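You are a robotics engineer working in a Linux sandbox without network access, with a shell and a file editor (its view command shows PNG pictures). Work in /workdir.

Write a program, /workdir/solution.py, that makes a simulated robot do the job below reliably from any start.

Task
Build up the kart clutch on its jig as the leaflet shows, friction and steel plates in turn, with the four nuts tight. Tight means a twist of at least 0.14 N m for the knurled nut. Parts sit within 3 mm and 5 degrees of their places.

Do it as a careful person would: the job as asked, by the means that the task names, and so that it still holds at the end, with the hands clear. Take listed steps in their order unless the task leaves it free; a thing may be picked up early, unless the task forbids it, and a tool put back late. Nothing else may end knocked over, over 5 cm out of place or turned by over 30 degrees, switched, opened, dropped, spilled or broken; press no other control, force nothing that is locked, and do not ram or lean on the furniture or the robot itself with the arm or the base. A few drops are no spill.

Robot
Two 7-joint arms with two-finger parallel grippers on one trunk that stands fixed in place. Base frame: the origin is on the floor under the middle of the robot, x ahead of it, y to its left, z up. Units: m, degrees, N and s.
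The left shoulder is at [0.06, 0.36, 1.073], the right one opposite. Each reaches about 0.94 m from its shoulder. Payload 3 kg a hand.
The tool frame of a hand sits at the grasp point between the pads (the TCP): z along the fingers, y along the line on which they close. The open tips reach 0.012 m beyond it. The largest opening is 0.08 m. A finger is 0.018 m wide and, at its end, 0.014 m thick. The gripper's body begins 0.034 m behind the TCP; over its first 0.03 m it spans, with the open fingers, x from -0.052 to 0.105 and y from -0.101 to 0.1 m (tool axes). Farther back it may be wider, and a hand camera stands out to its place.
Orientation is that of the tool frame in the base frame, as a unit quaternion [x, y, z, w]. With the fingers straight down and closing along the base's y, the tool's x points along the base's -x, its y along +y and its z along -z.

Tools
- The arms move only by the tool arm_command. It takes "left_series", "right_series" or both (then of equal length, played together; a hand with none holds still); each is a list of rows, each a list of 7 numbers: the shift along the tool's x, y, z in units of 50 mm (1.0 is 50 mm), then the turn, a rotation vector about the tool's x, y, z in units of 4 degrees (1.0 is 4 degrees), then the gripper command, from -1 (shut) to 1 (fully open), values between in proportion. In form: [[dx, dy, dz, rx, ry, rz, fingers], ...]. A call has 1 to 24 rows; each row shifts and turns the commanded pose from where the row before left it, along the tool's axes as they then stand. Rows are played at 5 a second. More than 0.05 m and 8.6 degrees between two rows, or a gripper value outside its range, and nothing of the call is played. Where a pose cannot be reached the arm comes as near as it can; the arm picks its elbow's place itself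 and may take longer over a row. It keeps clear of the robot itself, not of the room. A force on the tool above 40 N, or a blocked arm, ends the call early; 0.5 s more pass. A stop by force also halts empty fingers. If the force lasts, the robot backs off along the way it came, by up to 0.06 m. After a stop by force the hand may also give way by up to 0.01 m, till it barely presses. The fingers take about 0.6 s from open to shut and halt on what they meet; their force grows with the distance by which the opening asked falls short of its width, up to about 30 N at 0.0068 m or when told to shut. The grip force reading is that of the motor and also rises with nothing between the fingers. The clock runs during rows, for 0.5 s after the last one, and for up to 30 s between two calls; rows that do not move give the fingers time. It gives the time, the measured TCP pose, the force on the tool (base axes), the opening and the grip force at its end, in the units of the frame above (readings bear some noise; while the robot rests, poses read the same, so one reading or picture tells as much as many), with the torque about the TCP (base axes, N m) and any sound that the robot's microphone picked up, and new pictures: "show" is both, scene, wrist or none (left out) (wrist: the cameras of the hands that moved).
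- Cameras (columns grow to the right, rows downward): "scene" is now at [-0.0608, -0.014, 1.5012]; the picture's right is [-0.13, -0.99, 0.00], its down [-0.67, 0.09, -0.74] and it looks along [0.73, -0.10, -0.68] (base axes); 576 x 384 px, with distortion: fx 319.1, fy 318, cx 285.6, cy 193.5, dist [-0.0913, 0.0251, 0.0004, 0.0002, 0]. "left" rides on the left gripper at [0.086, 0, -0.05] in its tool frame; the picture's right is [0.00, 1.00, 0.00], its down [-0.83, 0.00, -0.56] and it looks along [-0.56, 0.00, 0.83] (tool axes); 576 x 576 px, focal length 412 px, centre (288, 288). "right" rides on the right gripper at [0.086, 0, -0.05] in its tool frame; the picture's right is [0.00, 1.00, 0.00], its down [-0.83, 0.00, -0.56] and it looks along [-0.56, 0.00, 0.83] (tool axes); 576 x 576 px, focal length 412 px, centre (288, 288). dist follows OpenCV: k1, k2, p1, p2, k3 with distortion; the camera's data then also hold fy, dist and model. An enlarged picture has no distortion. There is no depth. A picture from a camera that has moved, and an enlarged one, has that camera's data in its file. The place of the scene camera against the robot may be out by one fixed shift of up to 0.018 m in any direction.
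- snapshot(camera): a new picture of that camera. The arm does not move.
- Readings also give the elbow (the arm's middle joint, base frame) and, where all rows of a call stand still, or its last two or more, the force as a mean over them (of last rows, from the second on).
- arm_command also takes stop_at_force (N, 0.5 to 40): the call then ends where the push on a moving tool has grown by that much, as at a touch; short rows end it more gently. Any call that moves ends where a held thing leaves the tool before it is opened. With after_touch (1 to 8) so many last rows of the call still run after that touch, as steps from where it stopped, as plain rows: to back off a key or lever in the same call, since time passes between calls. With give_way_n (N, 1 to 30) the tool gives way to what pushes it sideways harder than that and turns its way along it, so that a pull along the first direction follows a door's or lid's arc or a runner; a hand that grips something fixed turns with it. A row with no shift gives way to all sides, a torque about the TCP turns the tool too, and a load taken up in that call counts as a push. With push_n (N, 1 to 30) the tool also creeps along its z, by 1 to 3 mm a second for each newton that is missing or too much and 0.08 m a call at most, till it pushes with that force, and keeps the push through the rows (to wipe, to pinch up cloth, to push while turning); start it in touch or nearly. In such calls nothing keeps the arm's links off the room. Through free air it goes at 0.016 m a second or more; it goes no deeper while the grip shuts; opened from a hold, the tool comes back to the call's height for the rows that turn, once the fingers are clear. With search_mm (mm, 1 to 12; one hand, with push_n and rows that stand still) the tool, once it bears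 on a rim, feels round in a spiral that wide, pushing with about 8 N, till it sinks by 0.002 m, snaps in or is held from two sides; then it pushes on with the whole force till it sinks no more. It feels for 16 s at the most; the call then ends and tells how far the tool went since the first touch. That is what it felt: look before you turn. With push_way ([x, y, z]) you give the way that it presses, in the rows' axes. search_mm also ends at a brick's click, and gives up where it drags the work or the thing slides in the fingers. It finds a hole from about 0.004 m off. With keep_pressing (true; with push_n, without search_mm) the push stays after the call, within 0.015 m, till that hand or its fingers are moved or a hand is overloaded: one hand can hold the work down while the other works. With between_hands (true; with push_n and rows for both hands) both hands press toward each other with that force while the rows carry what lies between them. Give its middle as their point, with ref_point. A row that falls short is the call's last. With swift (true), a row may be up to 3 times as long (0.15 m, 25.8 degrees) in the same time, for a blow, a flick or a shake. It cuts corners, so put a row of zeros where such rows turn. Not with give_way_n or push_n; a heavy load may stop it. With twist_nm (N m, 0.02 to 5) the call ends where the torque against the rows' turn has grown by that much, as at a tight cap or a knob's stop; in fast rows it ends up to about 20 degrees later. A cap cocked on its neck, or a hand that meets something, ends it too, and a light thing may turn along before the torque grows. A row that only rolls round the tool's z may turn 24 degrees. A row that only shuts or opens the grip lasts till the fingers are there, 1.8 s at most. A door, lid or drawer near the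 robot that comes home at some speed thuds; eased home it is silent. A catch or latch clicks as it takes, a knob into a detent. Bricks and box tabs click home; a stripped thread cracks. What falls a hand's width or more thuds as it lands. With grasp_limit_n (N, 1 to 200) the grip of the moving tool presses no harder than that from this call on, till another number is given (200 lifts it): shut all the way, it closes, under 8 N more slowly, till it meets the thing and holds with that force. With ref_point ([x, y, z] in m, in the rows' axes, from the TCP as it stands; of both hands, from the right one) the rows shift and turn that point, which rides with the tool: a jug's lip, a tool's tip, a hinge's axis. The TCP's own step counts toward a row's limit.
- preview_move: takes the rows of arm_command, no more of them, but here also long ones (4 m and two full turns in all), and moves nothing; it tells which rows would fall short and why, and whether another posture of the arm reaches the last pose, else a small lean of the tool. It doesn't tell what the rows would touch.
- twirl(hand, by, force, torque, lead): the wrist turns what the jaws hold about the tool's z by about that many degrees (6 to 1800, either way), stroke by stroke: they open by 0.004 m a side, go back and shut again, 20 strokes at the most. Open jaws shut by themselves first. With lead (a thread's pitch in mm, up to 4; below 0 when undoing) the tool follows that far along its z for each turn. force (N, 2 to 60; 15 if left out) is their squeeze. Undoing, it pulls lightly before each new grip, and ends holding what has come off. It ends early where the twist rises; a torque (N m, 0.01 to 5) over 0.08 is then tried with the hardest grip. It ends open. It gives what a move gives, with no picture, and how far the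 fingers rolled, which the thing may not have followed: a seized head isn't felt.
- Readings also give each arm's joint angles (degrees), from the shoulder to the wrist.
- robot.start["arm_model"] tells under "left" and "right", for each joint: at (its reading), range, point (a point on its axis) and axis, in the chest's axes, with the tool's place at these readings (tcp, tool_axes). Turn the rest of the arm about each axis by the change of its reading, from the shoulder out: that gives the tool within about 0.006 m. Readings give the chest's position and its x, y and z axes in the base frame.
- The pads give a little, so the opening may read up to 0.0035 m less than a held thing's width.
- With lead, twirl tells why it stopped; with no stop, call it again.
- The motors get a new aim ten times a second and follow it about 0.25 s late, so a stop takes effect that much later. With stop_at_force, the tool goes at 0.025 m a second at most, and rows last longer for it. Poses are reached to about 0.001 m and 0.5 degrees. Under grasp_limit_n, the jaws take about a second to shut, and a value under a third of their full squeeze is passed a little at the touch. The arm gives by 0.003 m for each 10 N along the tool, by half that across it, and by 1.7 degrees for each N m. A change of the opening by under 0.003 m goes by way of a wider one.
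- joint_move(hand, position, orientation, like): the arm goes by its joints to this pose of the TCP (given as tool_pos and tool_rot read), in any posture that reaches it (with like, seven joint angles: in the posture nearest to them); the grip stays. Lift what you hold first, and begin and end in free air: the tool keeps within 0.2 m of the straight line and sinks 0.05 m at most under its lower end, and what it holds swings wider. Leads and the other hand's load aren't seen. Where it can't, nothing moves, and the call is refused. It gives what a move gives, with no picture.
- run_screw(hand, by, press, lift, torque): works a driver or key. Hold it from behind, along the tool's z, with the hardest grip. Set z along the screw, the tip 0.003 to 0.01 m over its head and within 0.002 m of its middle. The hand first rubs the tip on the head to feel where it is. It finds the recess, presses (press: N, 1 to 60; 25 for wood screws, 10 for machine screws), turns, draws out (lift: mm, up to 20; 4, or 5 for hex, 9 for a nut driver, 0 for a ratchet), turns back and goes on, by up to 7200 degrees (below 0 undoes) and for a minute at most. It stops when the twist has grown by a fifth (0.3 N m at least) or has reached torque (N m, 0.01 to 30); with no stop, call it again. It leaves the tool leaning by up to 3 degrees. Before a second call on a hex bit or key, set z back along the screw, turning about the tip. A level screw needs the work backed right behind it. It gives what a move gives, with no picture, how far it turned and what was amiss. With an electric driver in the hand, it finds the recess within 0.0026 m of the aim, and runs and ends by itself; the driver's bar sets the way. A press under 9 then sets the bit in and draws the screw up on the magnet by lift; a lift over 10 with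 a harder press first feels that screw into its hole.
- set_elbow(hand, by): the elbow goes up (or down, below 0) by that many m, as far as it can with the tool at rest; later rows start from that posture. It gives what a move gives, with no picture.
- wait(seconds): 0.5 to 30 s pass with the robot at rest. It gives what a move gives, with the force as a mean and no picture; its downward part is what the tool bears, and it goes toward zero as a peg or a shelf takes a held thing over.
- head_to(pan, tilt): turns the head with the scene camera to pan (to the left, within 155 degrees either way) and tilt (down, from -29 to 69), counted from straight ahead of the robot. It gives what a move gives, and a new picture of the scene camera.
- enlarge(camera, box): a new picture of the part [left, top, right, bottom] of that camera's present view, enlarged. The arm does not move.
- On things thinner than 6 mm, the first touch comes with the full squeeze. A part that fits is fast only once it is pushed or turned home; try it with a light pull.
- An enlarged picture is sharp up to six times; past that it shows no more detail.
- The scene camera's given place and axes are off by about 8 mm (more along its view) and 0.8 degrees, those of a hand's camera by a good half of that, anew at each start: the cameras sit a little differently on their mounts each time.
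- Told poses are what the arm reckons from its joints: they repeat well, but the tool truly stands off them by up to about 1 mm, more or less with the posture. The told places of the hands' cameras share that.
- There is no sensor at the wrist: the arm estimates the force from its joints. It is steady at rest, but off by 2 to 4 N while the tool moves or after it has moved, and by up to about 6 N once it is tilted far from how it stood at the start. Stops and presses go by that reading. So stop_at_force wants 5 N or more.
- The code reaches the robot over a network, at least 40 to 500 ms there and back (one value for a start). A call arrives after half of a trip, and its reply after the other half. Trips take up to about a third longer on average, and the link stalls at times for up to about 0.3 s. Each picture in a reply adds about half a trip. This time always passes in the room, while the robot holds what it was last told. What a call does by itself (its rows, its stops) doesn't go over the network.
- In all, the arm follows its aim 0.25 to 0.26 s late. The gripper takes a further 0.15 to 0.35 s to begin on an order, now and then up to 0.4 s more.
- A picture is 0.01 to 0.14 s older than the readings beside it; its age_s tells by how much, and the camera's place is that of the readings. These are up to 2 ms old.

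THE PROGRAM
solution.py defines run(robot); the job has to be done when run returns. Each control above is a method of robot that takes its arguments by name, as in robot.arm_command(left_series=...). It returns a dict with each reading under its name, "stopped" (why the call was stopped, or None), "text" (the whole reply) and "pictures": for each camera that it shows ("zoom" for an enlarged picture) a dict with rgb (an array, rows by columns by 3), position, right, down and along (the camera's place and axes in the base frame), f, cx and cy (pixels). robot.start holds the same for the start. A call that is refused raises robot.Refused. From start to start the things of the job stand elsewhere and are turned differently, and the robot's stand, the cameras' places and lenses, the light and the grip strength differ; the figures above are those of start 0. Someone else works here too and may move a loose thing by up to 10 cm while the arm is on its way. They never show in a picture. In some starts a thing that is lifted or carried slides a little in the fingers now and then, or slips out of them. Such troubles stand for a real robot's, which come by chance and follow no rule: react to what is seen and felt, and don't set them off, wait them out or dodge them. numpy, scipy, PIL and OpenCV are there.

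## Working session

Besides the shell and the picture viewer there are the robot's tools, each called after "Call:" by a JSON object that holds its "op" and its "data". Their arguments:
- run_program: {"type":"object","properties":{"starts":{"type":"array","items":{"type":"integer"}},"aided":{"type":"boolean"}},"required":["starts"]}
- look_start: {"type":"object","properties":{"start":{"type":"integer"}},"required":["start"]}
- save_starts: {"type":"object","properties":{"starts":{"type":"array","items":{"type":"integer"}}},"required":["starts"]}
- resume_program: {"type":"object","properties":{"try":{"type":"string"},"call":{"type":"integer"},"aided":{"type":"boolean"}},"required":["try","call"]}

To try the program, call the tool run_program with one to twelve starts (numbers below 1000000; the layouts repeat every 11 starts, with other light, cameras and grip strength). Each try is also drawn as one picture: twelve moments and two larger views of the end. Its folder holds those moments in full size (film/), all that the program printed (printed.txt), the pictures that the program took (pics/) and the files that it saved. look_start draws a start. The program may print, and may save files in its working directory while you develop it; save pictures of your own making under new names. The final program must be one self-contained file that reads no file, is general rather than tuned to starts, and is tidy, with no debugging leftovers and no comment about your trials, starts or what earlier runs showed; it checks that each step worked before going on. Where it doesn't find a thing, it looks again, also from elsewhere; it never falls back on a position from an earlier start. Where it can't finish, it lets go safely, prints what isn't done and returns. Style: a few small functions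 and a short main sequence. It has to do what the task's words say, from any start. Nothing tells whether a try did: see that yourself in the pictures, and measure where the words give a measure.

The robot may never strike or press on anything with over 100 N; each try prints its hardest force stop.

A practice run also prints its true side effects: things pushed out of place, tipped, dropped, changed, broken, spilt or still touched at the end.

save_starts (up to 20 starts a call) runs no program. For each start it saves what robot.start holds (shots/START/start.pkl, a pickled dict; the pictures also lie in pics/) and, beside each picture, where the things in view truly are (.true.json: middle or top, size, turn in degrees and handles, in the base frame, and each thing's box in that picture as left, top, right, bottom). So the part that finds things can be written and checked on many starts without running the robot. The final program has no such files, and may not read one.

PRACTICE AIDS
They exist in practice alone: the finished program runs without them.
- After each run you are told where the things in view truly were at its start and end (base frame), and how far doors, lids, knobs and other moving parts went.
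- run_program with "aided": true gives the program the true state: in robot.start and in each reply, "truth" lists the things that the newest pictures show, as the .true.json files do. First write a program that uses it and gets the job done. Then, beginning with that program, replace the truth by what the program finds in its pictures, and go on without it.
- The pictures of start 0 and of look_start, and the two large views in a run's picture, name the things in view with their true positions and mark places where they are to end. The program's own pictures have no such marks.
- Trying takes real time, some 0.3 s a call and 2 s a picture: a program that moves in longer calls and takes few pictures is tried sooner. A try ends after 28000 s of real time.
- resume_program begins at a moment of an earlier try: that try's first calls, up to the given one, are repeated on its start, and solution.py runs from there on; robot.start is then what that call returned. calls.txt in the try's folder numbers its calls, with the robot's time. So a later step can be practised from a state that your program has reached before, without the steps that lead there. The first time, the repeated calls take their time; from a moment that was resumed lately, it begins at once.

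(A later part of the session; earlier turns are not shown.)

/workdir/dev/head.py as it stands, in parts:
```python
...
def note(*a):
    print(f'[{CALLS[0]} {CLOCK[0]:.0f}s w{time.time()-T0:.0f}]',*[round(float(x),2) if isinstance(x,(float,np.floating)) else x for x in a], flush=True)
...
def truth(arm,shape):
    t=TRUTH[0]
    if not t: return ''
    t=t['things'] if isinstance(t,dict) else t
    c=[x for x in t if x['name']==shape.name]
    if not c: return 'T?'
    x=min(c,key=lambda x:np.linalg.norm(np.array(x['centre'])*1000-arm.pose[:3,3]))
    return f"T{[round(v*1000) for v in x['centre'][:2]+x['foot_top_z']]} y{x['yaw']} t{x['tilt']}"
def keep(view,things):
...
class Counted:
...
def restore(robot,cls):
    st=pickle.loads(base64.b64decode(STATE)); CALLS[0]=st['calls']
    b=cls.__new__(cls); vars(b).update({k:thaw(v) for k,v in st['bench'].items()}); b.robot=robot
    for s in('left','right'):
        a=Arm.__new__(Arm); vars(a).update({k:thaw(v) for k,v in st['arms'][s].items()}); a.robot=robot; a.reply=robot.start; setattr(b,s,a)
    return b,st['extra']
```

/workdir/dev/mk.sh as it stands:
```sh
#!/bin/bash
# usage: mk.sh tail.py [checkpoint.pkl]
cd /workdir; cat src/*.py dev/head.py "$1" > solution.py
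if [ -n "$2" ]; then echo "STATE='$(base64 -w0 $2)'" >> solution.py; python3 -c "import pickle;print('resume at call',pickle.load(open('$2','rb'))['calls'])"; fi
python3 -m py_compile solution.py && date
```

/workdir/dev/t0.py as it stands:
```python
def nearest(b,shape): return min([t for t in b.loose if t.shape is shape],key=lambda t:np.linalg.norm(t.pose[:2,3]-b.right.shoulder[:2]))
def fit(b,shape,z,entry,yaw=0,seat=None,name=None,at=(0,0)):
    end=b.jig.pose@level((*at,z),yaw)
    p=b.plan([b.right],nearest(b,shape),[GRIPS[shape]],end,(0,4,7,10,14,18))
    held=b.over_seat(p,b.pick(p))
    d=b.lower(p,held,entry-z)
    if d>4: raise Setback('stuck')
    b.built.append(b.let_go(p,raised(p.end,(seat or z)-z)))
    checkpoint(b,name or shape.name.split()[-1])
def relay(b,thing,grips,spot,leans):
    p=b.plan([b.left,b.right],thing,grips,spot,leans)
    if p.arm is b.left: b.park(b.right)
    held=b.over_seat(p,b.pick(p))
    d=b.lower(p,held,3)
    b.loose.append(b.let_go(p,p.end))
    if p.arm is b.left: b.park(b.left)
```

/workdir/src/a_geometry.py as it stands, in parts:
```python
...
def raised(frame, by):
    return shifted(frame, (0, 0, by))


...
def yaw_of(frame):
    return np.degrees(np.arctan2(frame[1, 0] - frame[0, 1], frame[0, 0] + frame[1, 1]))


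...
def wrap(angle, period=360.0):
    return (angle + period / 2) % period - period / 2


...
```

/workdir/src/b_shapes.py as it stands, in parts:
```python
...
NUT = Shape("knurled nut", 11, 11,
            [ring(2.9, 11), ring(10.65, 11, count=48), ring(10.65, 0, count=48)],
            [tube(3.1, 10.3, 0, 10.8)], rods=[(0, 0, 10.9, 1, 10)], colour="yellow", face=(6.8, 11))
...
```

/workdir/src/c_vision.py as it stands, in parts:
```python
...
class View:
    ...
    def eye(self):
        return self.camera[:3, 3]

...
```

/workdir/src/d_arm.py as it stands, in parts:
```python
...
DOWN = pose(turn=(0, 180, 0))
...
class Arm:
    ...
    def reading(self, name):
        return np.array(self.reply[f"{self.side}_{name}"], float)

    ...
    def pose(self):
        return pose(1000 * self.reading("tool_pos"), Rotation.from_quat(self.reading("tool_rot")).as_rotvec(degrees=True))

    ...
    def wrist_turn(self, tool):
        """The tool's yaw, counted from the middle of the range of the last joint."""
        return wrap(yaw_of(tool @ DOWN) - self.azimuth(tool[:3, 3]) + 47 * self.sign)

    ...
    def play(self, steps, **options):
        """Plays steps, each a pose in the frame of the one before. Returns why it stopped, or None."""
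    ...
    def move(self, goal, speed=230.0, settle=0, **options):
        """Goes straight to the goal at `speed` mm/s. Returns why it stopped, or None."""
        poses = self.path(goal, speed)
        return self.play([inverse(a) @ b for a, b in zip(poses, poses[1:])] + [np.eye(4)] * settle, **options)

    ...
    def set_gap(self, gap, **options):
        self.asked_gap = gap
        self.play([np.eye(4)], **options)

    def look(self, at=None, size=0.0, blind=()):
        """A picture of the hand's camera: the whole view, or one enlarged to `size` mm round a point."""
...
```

```bash
cd /workdir; ls runs | tail -1; grep -v "loose\|CHECK\|line up\|carried\|down False\|hover\|shut\|over seat" runs/015*/printed.txt | cut -c1-190 | head -60
```

```text
015_start0
[392 0s w189] plan knurled nut right lean 0 merit 24.52 yaws 15.0 0.01
[405 667s w219] nut on True [ 816.03 -189.74  840.01] [-0.2 -0.2  1.5] [ 0.11 -0.08  0.07]
[405 667s w219] range -100.0 195.0
[406 669s w228] stroke 0 87  [-0.83  0.44 -0.61] F [-0.8 -1.4  1.8] T [ 0.02 -0.19  0.01] gap 20.6 15.7
[408 674s w235]  back None 25.6 [ 0.57 -0.56 -0.21] [-0.4 -0.1  1.4] [-0.08 -0.1  -0.11]
[410 678s w262] stroke 1 382  [-0.23  0.44 -0.19] F [-0.4  0.4  1.5] T [-0.08 -0.2  -0.14] gap 20.6 14.6
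[412 683s w270]  back None 25.7 [ 0.37 -0.46 -0.99] [ 0.3 -0.6  1.6] [ 0.08  0.01 -0.14]
[414 688s w294] stroke 2 678  [-0.13  0.14  0.54] F [-2.3  0.8  4. ] T [-0.28  0.12 -0.12] gap 20.6 14.2
[416 693s w302]  back None 25.6 [ 0.27 -0.96 -1.06] [ 0.6 -0.9  0.8] [ 0.15  0.01 -0.02]
[418 697s w325] stroke 3 972  [ 0.27 -0.26 -1.34] F [-2.5  2.1  2. ] T [-0.12  0.01 -0.06] gap 21.0 17.7
[422 707s w358] stroke 4 1267 stopped in row 14 (right hand): the torque grew by the amoun [ 0.17  0.14 -0.21] F [-0.8  0.9  0.9] T [-0.16 -0.15  0.01] gap 21.1 17.4
[428 716s w384] tighten 0.26 [-0.12 -0.03 -0.04] [-0.2  1.5  1.2] 20.9
[430 718s w395] tighten 0.01 [-0.25  0.19 -0.1 ] [ 0.  -0.3  1.1] 20.9
[432 720s w405] tighten 0.15 [-0.17  0.01 -0.1 ] [ 0.6 -0.3  1.9] 20.9
[434 722s w415] tighten 0.09 [-0.09  0.15 -0.02] [0.4 0.  2.2] 20.9
[436 724s w425] tighten 0.05 [ 0.03 -0.06  0.12] [-0.8  0.   1.2] 20.9
[438 726s w434] tighten 0.12 [-0.01 -0.09  0.03] [-0.9  0.6  1.6] 20.9
[442 730s w441] placed knurled nut [ 815.42 -189.69  835.74] yaw 0.0 tilt 0.6 q 0.69 [-0.25 -0.32  2.14] T[638, -130, 740, 751] y-97.0 t0
[442 730s w441] plan knurled nut right lean 12 merit 22.03 yaws 15.0 15.01
[453 748s w467] nut on True [ 855.23 -150.43  839.73] [-0.7  0.4  2. ] [-0.17 -0.04 -0.16]
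[453 748s w467] range -55.0 55.0
[454 750s w474] stroke 0 55  [-0.32 -0.13 -0.05] F [-1.8 -1.4  1.8] T [-0.05 -0.11  0.13] gap 20.6 16.1
[456 753s w478]  back None 25.6 [-0.05 -0.05  0.05] [-0.5  0.1  2.2] [-0.23 -0.27  0.01]
[458 758s w494] stroke 1 166 stopped in row 10 (right hand): the torque grew by the amoun [-0.32 -0.53 -0.16] F [-0.8 -0.1  0.7] T [ 0.11 -0.27  0.08] gap 20.4 14.9
[460 761s w499]  back None 25.4 [-0.35 -0.05  0.14] [-0.1  1.1  1.8] [-0.44 -0.1   0.  ]
[464 766s w515] tighten 0.34 [-0.34 -0.12 -0.17] [-0.3  0.8  1.4] 20.2
[466 768s w522] tighten 0.31 [-0.4  -0.13 -0.03] [-0.8  1.3  1.5] 20.2
[468 770s w530] tighten 0.2 [-0.27  0.01 -0.02] [0.2 0.9 1.6] 20.2
[470 772s w537] tighten 0.19 [-0.26  0.02  0.12] [0.  0.2 1.2] 20.2
[472 773s w546] tighten 0.27 [-0.28 -0.06  0.01] [0.1 0.9 1.4] 20.2
[474 775s w554] tighten -0.06 [-0.02 -0.01  0.07] [0.4 0.3 1.6] 20.2
[478 779s w559] placed knurled nut [ 855.21 -150.95  836.11] yaw 15.0 tilt 0.3 q 0.33 [ 0.66 -0.48  2.51] T[638, -130, 740, 751] y-97.0 t0
[478 779s w559] plan knurled nut right lean 0 merit 23.65 yaws 30.0 45.01
[489 796s w577] nut on True [ 816.1  -150.5   842.94] [-0.3  0.8  1.9] [-0.17 -0.24  0.  ]
[489 796s w577] range -100.0 195.0
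[490 797s w584] stroke 0 129  [-1.3  -0.4  -1.99] F [0.6 2.  0.2] T [-0.24 -0.05  0.04] gap 20.6 15.5
[492 802s w595]  back None 25.4 [ 0.6  -0.7   0.51] [ 0.5 -0.4  1.6] [ 0.07  0.09 -0.18]
[494 808s w621] stroke 1 424  [-0.3   0.8   0.53] F [-0.4  2.   4.3] T [-0.25 -0.06  0.03] gap 20.4 14.5
[496 812s w637]  back None 25.3 [-0.2   0.1   0.53] [ 0.6 -0.6  2.3] [-0.2  -0.03  0.03]
[498 817s w660] stroke 2 719  [-0.1   0.3   0.16] F [-0.5  1.3  0.8] T [-0.32 -0.21 -0.2 ] gap 20.5 14.6
[500 822s w679]  back None 25.4 [-0.1   0.3  -0.04] [ 0.6 -0.7  1.1] [0.05 0.02 0.05]
[502 826s w702] stroke 3 1014  [-0.5   0.   -0.32] F [-0.5  2.6  2.9] T [-0.1  -0.1  -0.07] gap 20.6 13.9
[506 836s w745] stroke 4 1310  [0.   0.4  0.11] F [-4.1  0.7  4. ] T [-0.06 -0.23  0.06] gap 20.9 17.9
[510 846s w796] stroke 5 1604  [-0.2  -0.7  -0.17] F [-1.1  2.5  1. ] T [-0.02 -0.08 -0.16] gap 20.8 17.3
[514 855s w854] stroke 6 1899  [-0.4   0.4  -0.34] F [-0.6  0.5  1.2] T [-0.09  0.01 -0.06] gap 20.4 14.2
[518 865s w914] stroke 7 2194  [-0.4   0.2   0.58] F [-0.1  2.3  1.5] T [-0.1  -0.07 -0.13] gap 20.3 14.4
[522 872s w953] stroke 8 2247 stopped in row 4 (right hand): the torque grew by the amount [ 0.2  -0.5  -0.04] F [ 0.  -2.1  1. ] T [-0.23 -0.07 -0.02] gap 20.5 14.0
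[525 876s w973] tighten 0.45 [-0.04 -0.14  0.03] [1.2 0.9 1.4] 20.2
[527 878s w985] tighten 0.49 [-0.07 -0.1  -0.03] [3.4 0.6 0.1] 20.2
[529 880s w997] tighten 0.35 [-0.11 -0.12 -0.05] [1.5 0.7 1.1] 20.2
[531 882s w1010] tighten 0.35 [-0.05 -0.03 -0.1 ] [ 0.1 -0.6  0.9] 20.2
[533 884s w1022] tighten 0.41 [-0.12 -0.16  0.12] [0.1 0.  0.9] 20.2
[535 886s w1036] tighten 0.33 [-0.19 -0.16  0.04] [2.3 0.4 0.9] 20.2
[539 889s w1046] placed knurled nut [ 816.5  -149.82  833.99] yaw 45.0 tilt 0.7 q 0.76 [0.84 0.66 0.39] T[816, -150, 834, 845] y-157.0 t0
[539 889s w1046] plan knurled nut right lean 10 merit 21.89 yaws 15.0 45.01
[550 912s w1080] nut on True [ 830.45 -182.83  847.63] [0.8 0.8 3.4] [-0.15 -0.05 -0.07]
[550 912s w1080] range -100.0 100.0
[551 914s w1090] stroke 0 51 stopped in row 6 (right hand): the torque grew by the amount [ 0.16 -1.67 -6.93] F [ 1.2 -2.6  1.1] T [-0.01 -0.35 -0.04] gap 17.4 1.4
[554 917s w1106] tighten 0.8 [-0.27 -0.14  0.  ] [ 2.  -1.2  0.7] 0.0
[556 919s w1115] tighten 0.34 [-0.02 -0.09  0.06] [ 2.2 -2.8  2.2] 0.0
```

```bash
cd /workdir && cat dev/t0.py > dev/t1.py && cat >> dev/t1.py <<'E'
def run(robot):
    robot=Counted(robot)
    b,_=restore(robot,Fitter); arm=b.right; CALLS[0]=535; arm.asked_gap=0
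    def see():
        v=arm.look(arm.pose[:3,3],50); keep(v,[]); return truth(arm,NUT)
    note(yaw_of(arm.pose@DOWN),see())
    for k in range(17):
        arm.play([pose(turn=(0,0,12)),np.eye(4)])
        note(k,yaw_of(arm.pose@DOWN),arm.reading('ft_torque'),arm.force,arm.gap,arm.reading('gripper_force'),see() if k%2 else '')
    print(arm.reply['text'])
E
dev/mk.sh dev/t1.py runs/015_start0/ck_n0.pkl
```

```text
resume at call 478
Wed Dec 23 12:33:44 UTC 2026
```

Call:
{"op": "resume_program", "data": {"try": "015_start0", "call": 535, "aided": true}}

```text
start 0: the program ran to its end; ended at 904 s after 26 calls; force stops 0; side effects: wj knurl is still touched; picture: runs/016_start0/film.png
truly, at the start (base frame, m): bronze sleeve middle [0.738, -0.082, 0.749], turned -93.0 degrees; clutch basket middle [0.856, -0.331, 0.763], turned -112.0 degrees; thrust washer middle [0.723, -0.243, 0.75], turned -93.0 degrees; clutch hub middle [0.95, -0.494, 0.77], turned -79.0 degrees; friction plate middle [0.659, 0.035, 0.754], turned -95.0 degrees; steel plate middle [0.688, -0.361, 0.753], turned -80.0 degrees; friction plate middle [0.672, 0.195, 0.754], turned -95.0 degrees; steel plate middle [0.715, -0.519, 0.753], turned -80.0 degrees; friction plate middle [0.83, 0.15, 0.754], turned -79.0 degrees; pusher middle [0.724, -0.129, 0.758], turned -91.0 degrees; release bearing middle [0.717, -0.178, 0.744], turned -101.0 degrees; pressure plate middle [0.862, -0.007, 0.76], turned -79.0 degrees; clutch spring middle [0.667, -0.059, 0.754], turned -96.0 degrees; clutch spring middle [0.68, -0.131, 0.754], turned -96.0 degrees; clutch spring middle [0.655, -0.199, 0.754], turned -80.0 degrees; clutch spring middle [0.656, -0.252, 0.754],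 turned -100.0 degrees
truly, at the end (base frame, m): clutch basket middle [0.835, -0.17, 0.785], turned -93.0 degrees; clutch hub middle [0.835, -0.17, 0.813], turned -3.0 degrees; friction plate middle [0.835, -0.17, 0.789], turned -93.0 degrees; friction plate middle [0.835, -0.17, 0.794], turned -93.0 degrees; friction plate middle [0.834, -0.17, 0.799], turned -93.0 degrees; pusher middle [0.835, -0.171, 0.803], turned -108.0 degrees; release bearing middle [0.835, -0.171, 0.809], turned -149.0 degrees; pressure plate middle [0.834, -0.17, 0.809], turned 177.0 degrees; clutch spring middle [0.852, -0.191, 0.82], turned -84.0 degrees; clutch spring middle [0.815, -0.189, 0.82], turned -71.0 degrees; clutch spring middle [0.816, -0.151, 0.82], turned -72.0 degrees; clutch spring middle [0.855, -0.153, 0.82], turned -76.0 degrees; knurled nut middle [0.816, -0.15, 0.839], turned 148.0 degrees; knurled nut middle [0.638, -0.13, 0.745], turned -97.0 degrees; knurled nut middle [0.855, -0.152, 0.845], turned 20.0 degrees; knurled nut middle [0.814, -0.189, 0.842], turned -21.0 degrees
[536 0s w832] 127.79 T[816, -150, 834, 845] y-157.0 t1
[537 887s w840] 0 115.83 [-0.13  0.01  0.05] [1.  0.3 0.5] 20.2 29.0 
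[539 888s w851] 1 103.65 [-0.12 -0.09  0.1 ] [-0.7 -0.4  0.8] 20.2 29.6 T[816, -150, 834, 845] y179.0 t0
[540 889s w860] 2 91.94 [-0.09 -0.02  0.14] [-0.3  0.8  1.9] 20.2 29.0 
[542 890s w870] 3 80.02 [-0.2  -0.14  0.03] [-0.5 -0.5  0.8] 20.2 29.1 T[817, -150, 834, 845] y158.0 t0
[543 891s w878] 4 67.83 [0.06 0.1  0.05] [ 0.8 -0.1  0.7] 20.5 30.4 
[545 892s w885] 5 55.44 [-0.13 -0.02 -0.14] [-1.8  0.2  1.3] 20.5 30.0 T[817, -150, 834, 845] y152.0 t0
[546 893s w891] 6 43.94 [-0.36 -0.04 -0.02] [-0.4  0.8  0.6] 20.2 29.3 
[548 894s w899] 7 31.69 [-0.26 -0.26 -0.07] [-1.8  1.2  1.6] 20.2 29.1 T[817, -150, 834, 845] y151.0 t0
[549 895s w905] 8 19.7 [-0.01  0.3  -0.06] [0.  0.  0.4] 20.2 29.1 
[551 896s w914] 9 8.02 [-0.04 -0.1   0.33] [0.3 0.  1. ] 20.4 30.1 T[817, -150, 834, 845] y150.0 t0
[552 897s w920] 10 -4.24 [-0.05 -0.08 -0.14] [-0.3  0.6  1.5] 20.6 30.3 
[554 898s w927] 11 -16.21 [ 0.01 -0.1  -0.02] [0.  2.7 1.1] 20.2 29.4 T[816, -150, 834, 845] y149.0 t0
[555 900s w934] 12 -28.24 [ 0.03 -0.18  0.23] [-2.6  1.2  0.4] 20.2 29.1 
[557 900s w940] 13 -40.13 [-0.03 -0.02 -0.09] [-0.1  0.9  1. ] 20.0 28.5 T[816, -150, 834, 845] y149.0 t0
[558 902s w946] 14 -52.21 [-0.14 -0.22  0.  ] [1.3 2.  1.2] 20.3 30.0 
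[560 903s w954] 15 -64.11 [-0.13 -0.13  0.05] [-0.3  0.4  1. ] 20.6 30.2 T[816, -150, 834, 845] y148.0 t0
[561 904s w960] 16 -76.35 [-0.06  0.    0.03] [0.1 0.2 2.3] 20.2 29.4 
clock: 903.9
left_tool_pos: [0.4812, 0.4798, 1.0408]
left_tool_rot: [0.002, 1.0, 0.0, -0.002]
left_wrist_force: [-0.5, -0.1, 1.4]
left_ft_torque: [-0.03, -0.19, -0.15]
left_grip_width: 0.08
left_gripper_force: 0.0
left_joint angles: [28.0, -22.5, -42.0, 140.9, -17.7, 57.7, -2.2]
left_elbow: [0.0291, 0.439, 1.3881]
right_tool_pos: [0.8165, -0.1497, 0.8519]
right_tool_rot: [0.618, 0.786, 0.003, -0.004]
right_wrist_force: [0.1, 0.2, 2.3]
right_ft_torque: [-0.06, 0.0, 0.03]
right_grip_width: 0.0202
right_gripper_force: 29.4
right_joint angles: [10.4, 61.2, 9.2, 55.3, -8.2, 64.0, 94.7]
right_elbow: [0.369, -0.2901, 1.1539]
right joints allow a turn about the tool's z of: [30.0, -320.0]
chest position: [-0.0002, -0.0, 1.0728]
chest axes: [[1.0, 0.0, 0.0], [0.0, 1.0, 0.0], [0.0, 0.0, 1.0]]
head pan, tilt: [-7.7, 42.6]
```

```bash
cd /workdir; ls runs | tail -1; cut -c1-150 runs/016*/printed.txt | head -8
```

```text
016_start0
[536 0s w832] 127.79 T[816, -150, 834, 845] y-157.0 t1
[537 887s w840] 0 115.83 [-0.13  0.01  0.05] [1.  0.3 0.5] 20.2 29.0 
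[539 888s w851] 1 103.65 [-0.12 -0.09  0.1 ] [-0.7 -0.4  0.8] 20.2 29.6 T[816, -150, 834, 845] y179.0 t0
[540 889s w860] 2 91.94 [-0.09 -0.02  0.14] [-0.3  0.8  1.9] 20.2 29.0 
[542 890s w870] 3 80.02 [-0.2  -0.14  0.03] [-0.5 -0.5  0.8] 20.2 29.1 T[817, -150, 834, 845] y158.0 t0
[543 891s w878] 4 67.83 [0.06 0.1  0.05] [ 0.8 -0.1  0.7] 20.5 30.4 
[545 892s w885] 5 55.44 [-0.13 -0.02 -0.14] [-1.8  0.2  1.3] 20.5 30.0 T[817, -150, 834, 845] y152.0 t0
[546 893s w891] 6 43.94 [-0.36 -0.04 -0.02] [-0.4  0.8  0.6] 20.2 29.3 
```

```bash
cd /workdir && cat dev/t0.py > dev/t1.py && cat >> dev/t1.py <<'E'
def run(robot):
    robot=Counted(robot)
    b,_=restore(robot,Fitter); arm=b.right; CALLS[0]=535; arm.asked_gap=0
    def see():
        v=arm.look(arm.pose[:3,3],50); return truth(arm,NUT)[-12:]
    def go(n,per,**o):
        y=yaw_of(arm.pose@DOWN); st=arm.play([pose(turn=(0,0,per))]*n,**o)
        note(n,per,o,'STOP' if st else 'free',round(wrap(y-yaw_of(arm.pose@DOWN))),arm.reading('ft_torque')[2],arm.gap)
    for k in range(4): go(3,6,twist_nm=0.25)
    note(see())
    for th in (0.3,0.4,0.5,0.65,0.8): go(3,7,twist_nm=th)
    note(see())
    arm.set_gap(25.5)
    for th in (0.15,0.2,0.25,0.3):
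        go(7,-22,twist_nm=th); go(7,22,twist_nm=th)
    y=yaw_of(arm.pose@DOWN); go(9,(y-170)/9)
    arm.set_gap(0)
    for th in (0.3,0.4,0.5): go(3,22,twist_nm=th)
    note(see())
E
dev/mk.sh dev/t1.py runs/015_start0/ck_n0.pkl
```

```text
resume at call 478
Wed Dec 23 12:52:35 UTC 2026
```

Call:
{"op": "resume_program", "data": {"try": "015_start0", "call": 535, "aided": true}}

```text
start 0: the program crashed; ended at 915 s after 21 calls; force stops 0; side effects: none; picture: runs/017_start0/film.png
truly, at the start (base frame, m): bronze sleeve middle [0.738, -0.082, 0.749], turned -93.0 degrees; clutch basket middle [0.856, -0.331, 0.763], turned -112.0 degrees; thrust washer middle [0.723, -0.243, 0.75], turned -93.0 degrees; clutch hub middle [0.95, -0.494, 0.77], turned -79.0 degrees; friction plate middle [0.659, 0.035, 0.754], turned -95.0 degrees; steel plate middle [0.688, -0.361, 0.753], turned -80.0 degrees; friction plate middle [0.672, 0.195, 0.754], turned -95.0 degrees; steel plate middle [0.715, -0.519, 0.753], turned -80.0 degrees; friction plate middle [0.83, 0.15, 0.754], turned -79.0 degrees; pusher middle [0.724, -0.129, 0.758], turned -91.0 degrees; release bearing middle [0.717, -0.178, 0.744], turned -101.0 degrees; pressure plate middle [0.862, -0.007, 0.76], turned -79.0 degrees; clutch spring middle [0.667, -0.059, 0.754], turned -96.0 degrees; clutch spring middle [0.68, -0.131, 0.754], turned -96.0 degrees; clutch spring middle [0.655, -0.199, 0.754], turned -80.0 degrees; clutch spring middle [0.656, -0.252, 0.754], turned -100.0 degrees
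truly, at the end (base frame, m): clutch basket middle [0.834, -0.17, 0.785], turned -92.0 degrees; clutch hub middle [0.835, -0.17, 0.813], turned -1.0 degrees; friction plate middle [0.835, -0.17, 0.789], turned -92.0 degrees; friction plate middle [0.835, -0.17, 0.794], turned -92.0 degrees; friction plate middle [0.834, -0.17, 0.799], turned -92.0 degrees; pressure plate middle [0.834, -0.17, 0.809], turned 178.0 degrees; clutch spring middle [0.853, -0.19, 0.82], turned -82.0 degrees; clutch spring middle [0.815, -0.189, 0.82], turned -69.0 degrees; clutch spring middle [0.816, -0.151, 0.82], turned -71.0 degrees; clutch spring middle [0.854, -0.152, 0.82], turned -75.0 degrees; knurled nut middle [0.816, -0.15, 0.839], turned 151.0 degrees; knurled nut middle [0.638, -0.13, 0.745], turned -97.0 degrees; knurled nut middle [0.855, -0.151, 0.845], turned 20.0 degrees; knurled nut middle [0.815, -0.189, 0.842], turned -20.0 degrees; pusher block middle [0.724, -0.13, 0.748], turned -91.0 degrees; washer rest middle [0.724, -0.243, 0.744], turned -93.0 degrees
[536 887s w17] 3 6 {'twist_nm': 0.25} free 18 0.12 20.2
[537 888s w29] 3 6 {'twist_nm': 0.25} free 18 0.26 20.2
[538 889s w40] 3 6 {'twist_nm': 0.25} free 18 0.17 20.3
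[539 891s w48] 3 6 {'twist_nm': 0.25} free 19 -0.25 20.5
[540 891s w50] 5] y153.0 t0
[541 892s w55] 3 7 {'twist_nm': 0.3} free 21 0.14 20.2
[542 893s w61] 3 7 {'twist_nm': 0.4} free 21 0.15 20.3
[543 894s w67] 3 7 {'twist_nm': 0.5} free 21 -0.2 20.4
[544 896s w75] 3 7 {'twist_nm': 0.65} free 21 0.14 20.3
[545 897s w81] 3 7 {'twist_nm': 0.8} free 21 0.23 20.3
[546 897s w83] 5] y150.0 t0
[548 900s w96] 7 -22 {'twist_nm': 0.15} free -154 -0.1 25.2
[549 902s w103] 7 22 {'twist_nm': 0.15} free 154 -0.14 25.3
[550 904s w110] 7 -22 {'twist_nm': 0.2} free -155 -0.04 25.2
[551 906s w118] 7 22 {'twist_nm': 0.2} free 155 -0.2 25.3
[552 908s w124] 7 -22 {'twist_nm': 0.25} free -155 -0.13 25.2
[553 910s w131] 7 22 {'twist_nm': 0.25} free 155 -0.05 25.3
[554 912s w136] 7 -22 {'twist_nm': 0.3} free -155 -0.02 25.2
[555 914s w143] 7 22 {'twist_nm': 0.3} free 154 -0.15 25.3
Traceback (most recent call last):
  File "solution.py", line 971, in run
    y=yaw_of(arm.pose@DOWN); go(9,(y-170)/9)
                             ~~^^^^^^^^^^^^^
  File "solution.py", line 962, in go
    y=yaw_of(arm.pose@DOWN); st=arm.play([pose(turn=(0,0,per))]*n,**o)
                                ~~~~~~~~^^^^^^^^^^^^^^^^^^^^^^^^^^^^^^
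  File "solution.py", line 592, in play
    self.reply = self.robot.arm_command(**{f"{self.side}_series": rows[first:first + 24]}, **options)
                 ~~~~~~~~~~~~~~~~~~~~~~^^^^^^^^^^^^^^^^^^^^^^^^^^^^^^^^^^^^^^^^^^^^^^^^^^^^^^^^^^^^^^
  File "solution.py", line 911, in g
    r=f(**k)
Refused: row 1 steps farther than a row can; nothing moved
```

```bash
cd /workdir && cat dev/t0.py > dev/t1.py && cat >> dev/t1.py <<'E'
def run(robot):
    robot=Counted(robot)
    b,_=restore(robot,Fitter); arm=b.right; CALLS[0]=535; arm.asked_gap=0
    def see():
        v=arm.look(arm.pose[:3,3],50); return truth(arm,NUT)[-18:]
    Y=lambda: 47+15+arm.wrist_turn(arm.pose)
    def go(n,per,**o):
        y=Y(); st=arm.play([pose(turn=(0,0,per))]*n,**o)
        return ('STOP' if st else 'free',round(y-Y()),float(arm.reading('ft_torque')[2]))
    def to(y):
        n=int(abs(Y()-y)/22)+1; go(n,(Y()-y)/n)
    go(4,18); note(see())
    for th in (0.1,0.14,0.18,0.22): note(th,[go(3,5,twist_nm=th) for k in range(2)])
    note(see()); to(Y()+200); note('undone',see())
    for f in (8,15,22,200):
        arm.set_gap(25.5); to(190); arm.set_gap(0,grasp_limit_n=f); g=arm.reading('gripper_force')
        go(10 if f==8 else 5,22); note('force',f,g,arm.gap,see())
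    arm.set_gap(25.5); to(190); arm.move(raised(arm.pose,-4.5),30); arm.set_gap(0); go(5,22); note('deep',arm.gap,see())
    for th in (0.14,0.18,0.22,0.3): note(th,[go(3,5,twist_nm=th) for k in range(2)])
    note(see())
    arm.set_gap(25.5); to(100); arm.move(raised(arm.pose,4.5),30)
    for t in (0.3,):
        arm.reply=robot.twirl(hand='right',by=120,torque=t,force=30,lead=1.0); note(arm.reply['text'].split('\n')[-4:],arm.reply['stopped'],see())
E
dev/mk.sh dev/t1.py runs/015_start0/ck_n0.pkl
```

```text
resume at call 478
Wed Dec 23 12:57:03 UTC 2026
```

Call:
{"op": "resume_program", "data": {"try": "015_start0", "call": 535, "aided": true}}

```text
start 0: the program ran to its end; ended at 960 s after 53 calls; force stops 0; side effects: wj knurl is still touched; picture: runs/018_start0/film.png
truly, at the start (base frame, m): bronze sleeve middle [0.738, -0.082, 0.749], turned -93.0 degrees; clutch basket middle [0.856, -0.331, 0.763], turned -112.0 degrees; thrust washer middle [0.723, -0.243, 0.75], turned -93.0 degrees; clutch hub middle [0.95, -0.494, 0.77], turned -79.0 degrees; friction plate middle [0.659, 0.035, 0.754], turned -95.0 degrees; steel plate middle [0.688, -0.361, 0.753], turned -80.0 degrees; friction plate middle [0.672, 0.195, 0.754], turned -95.0 degrees; steel plate middle [0.715, -0.519, 0.753], turned -80.0 degrees; friction plate middle [0.83, 0.15, 0.754], turned -79.0 degrees; pusher middle [0.724, -0.129, 0.758], turned -91.0 degrees; release bearing middle [0.717, -0.178, 0.744], turned -101.0 degrees; pressure plate middle [0.862, -0.007, 0.76], turned -79.0 degrees; clutch spring middle [0.667, -0.059, 0.754], turned -96.0 degrees; clutch spring middle [0.68, -0.131, 0.754], turned -96.0 degrees; clutch spring middle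 [0.655, -0.199, 0.754], turned -80.0 degrees; clutch spring middle [0.656, -0.252, 0.754], turned -100.0 degrees
truly, at the end (base frame, m): clutch basket middle [0.835, -0.17, 0.785], turned -92.0 degrees; clutch hub middle [0.836, -0.171, 0.813], turned -2.0 degrees; friction plate middle [0.835, -0.17, 0.789], turned -92.0 degrees; friction plate middle [0.835, -0.17, 0.794], turned -92.0 degrees; friction plate middle [0.835, -0.17, 0.8], turned -92.0 degrees; pressure plate middle [0.835, -0.171, 0.81], turned 178.0 degrees; clutch spring middle [0.855, -0.191, 0.819], turned -83.0 degrees; clutch spring middle [0.817, -0.19, 0.821], turned -70.0 degrees; clutch spring middle [0.818, -0.152, 0.822], turned -72.0 degrees; clutch spring middle [0.856, -0.152, 0.82], turned -76.0 degrees; knurled nut middle [0.819, -0.151, 0.841], turned 144.0 degrees; knurled nut middle [0.638, -0.13, 0.745], turned -97.0 degrees; knurled nut middle [0.858, -0.152, 0.844], turned -41.0 degrees; knurled nut middle [0.818, -0.19, 0.843], turned -30.0 degrees; pusher block middle [0.724, -0.13, 0.748], turned -91.0 degrees; washer rest middle [0.724, -0.243, 0.744], turned -93.0 degrees
[537 887s w19] 34, 845] y152.0 t0
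[539 889s w37] 0.1 [('STOP', 7, 0.09), ('STOP', 7, -0.1)]
[541 892s w57] 0.14 [('free', 15, 0.0), ('STOP', 10, -0.05)]
[543 895s w74] 0.18 [('STOP', 7, -0.15), ('free', 15, -0.11)]
[545 897s w89] 0.22 [('STOP', 14, 0.0), ('STOP', 2, -0.1)]
[546 897s w91] 34, 845] y152.0 t0
[548 900s w114] undone 34, 846] y-18.0 t2
[553 906s w152] force 8 5.8 20.9 34, 845] y-79.0 t0
[558 913s w187] force 15 13.7 20.6 4, 845] y-138.0 t0
[563 919s w216] force 22 17.1 20.6 4, 845] y-161.0 t0
[568 925s w251] force 200 30.0 20.0 34, 845] y149.0 t0
[574 932s w289] deep 20.5 34, 845] y145.0 t0
[576 934s w307] 0.14 [('STOP', 6, -0.12), ('STOP', 6, -0.01)]
[578 937s w322] 0.18 [('STOP', 3, -0.08), ('free', 15, -0.1)]
[580 939s w340] 0.22 [('STOP', 12, -0.01), ('STOP', 4, -0.03)]
[582 942s w357] 0.3 [('STOP', 4, -0.07), ('free', 15, -0.02)]
[583 942s w359] 34, 845] y144.0 t0
[588 960s w454] ['head pan, tilt: [-7.7, 42.6]', 'fingers rolled: 59.0', 'strokes: 2', 'stopped: the twist at the wrist rose to the torque asked for'] the twist at the wrist rose to the torque asked for 35, 847] y144.0 t3
```

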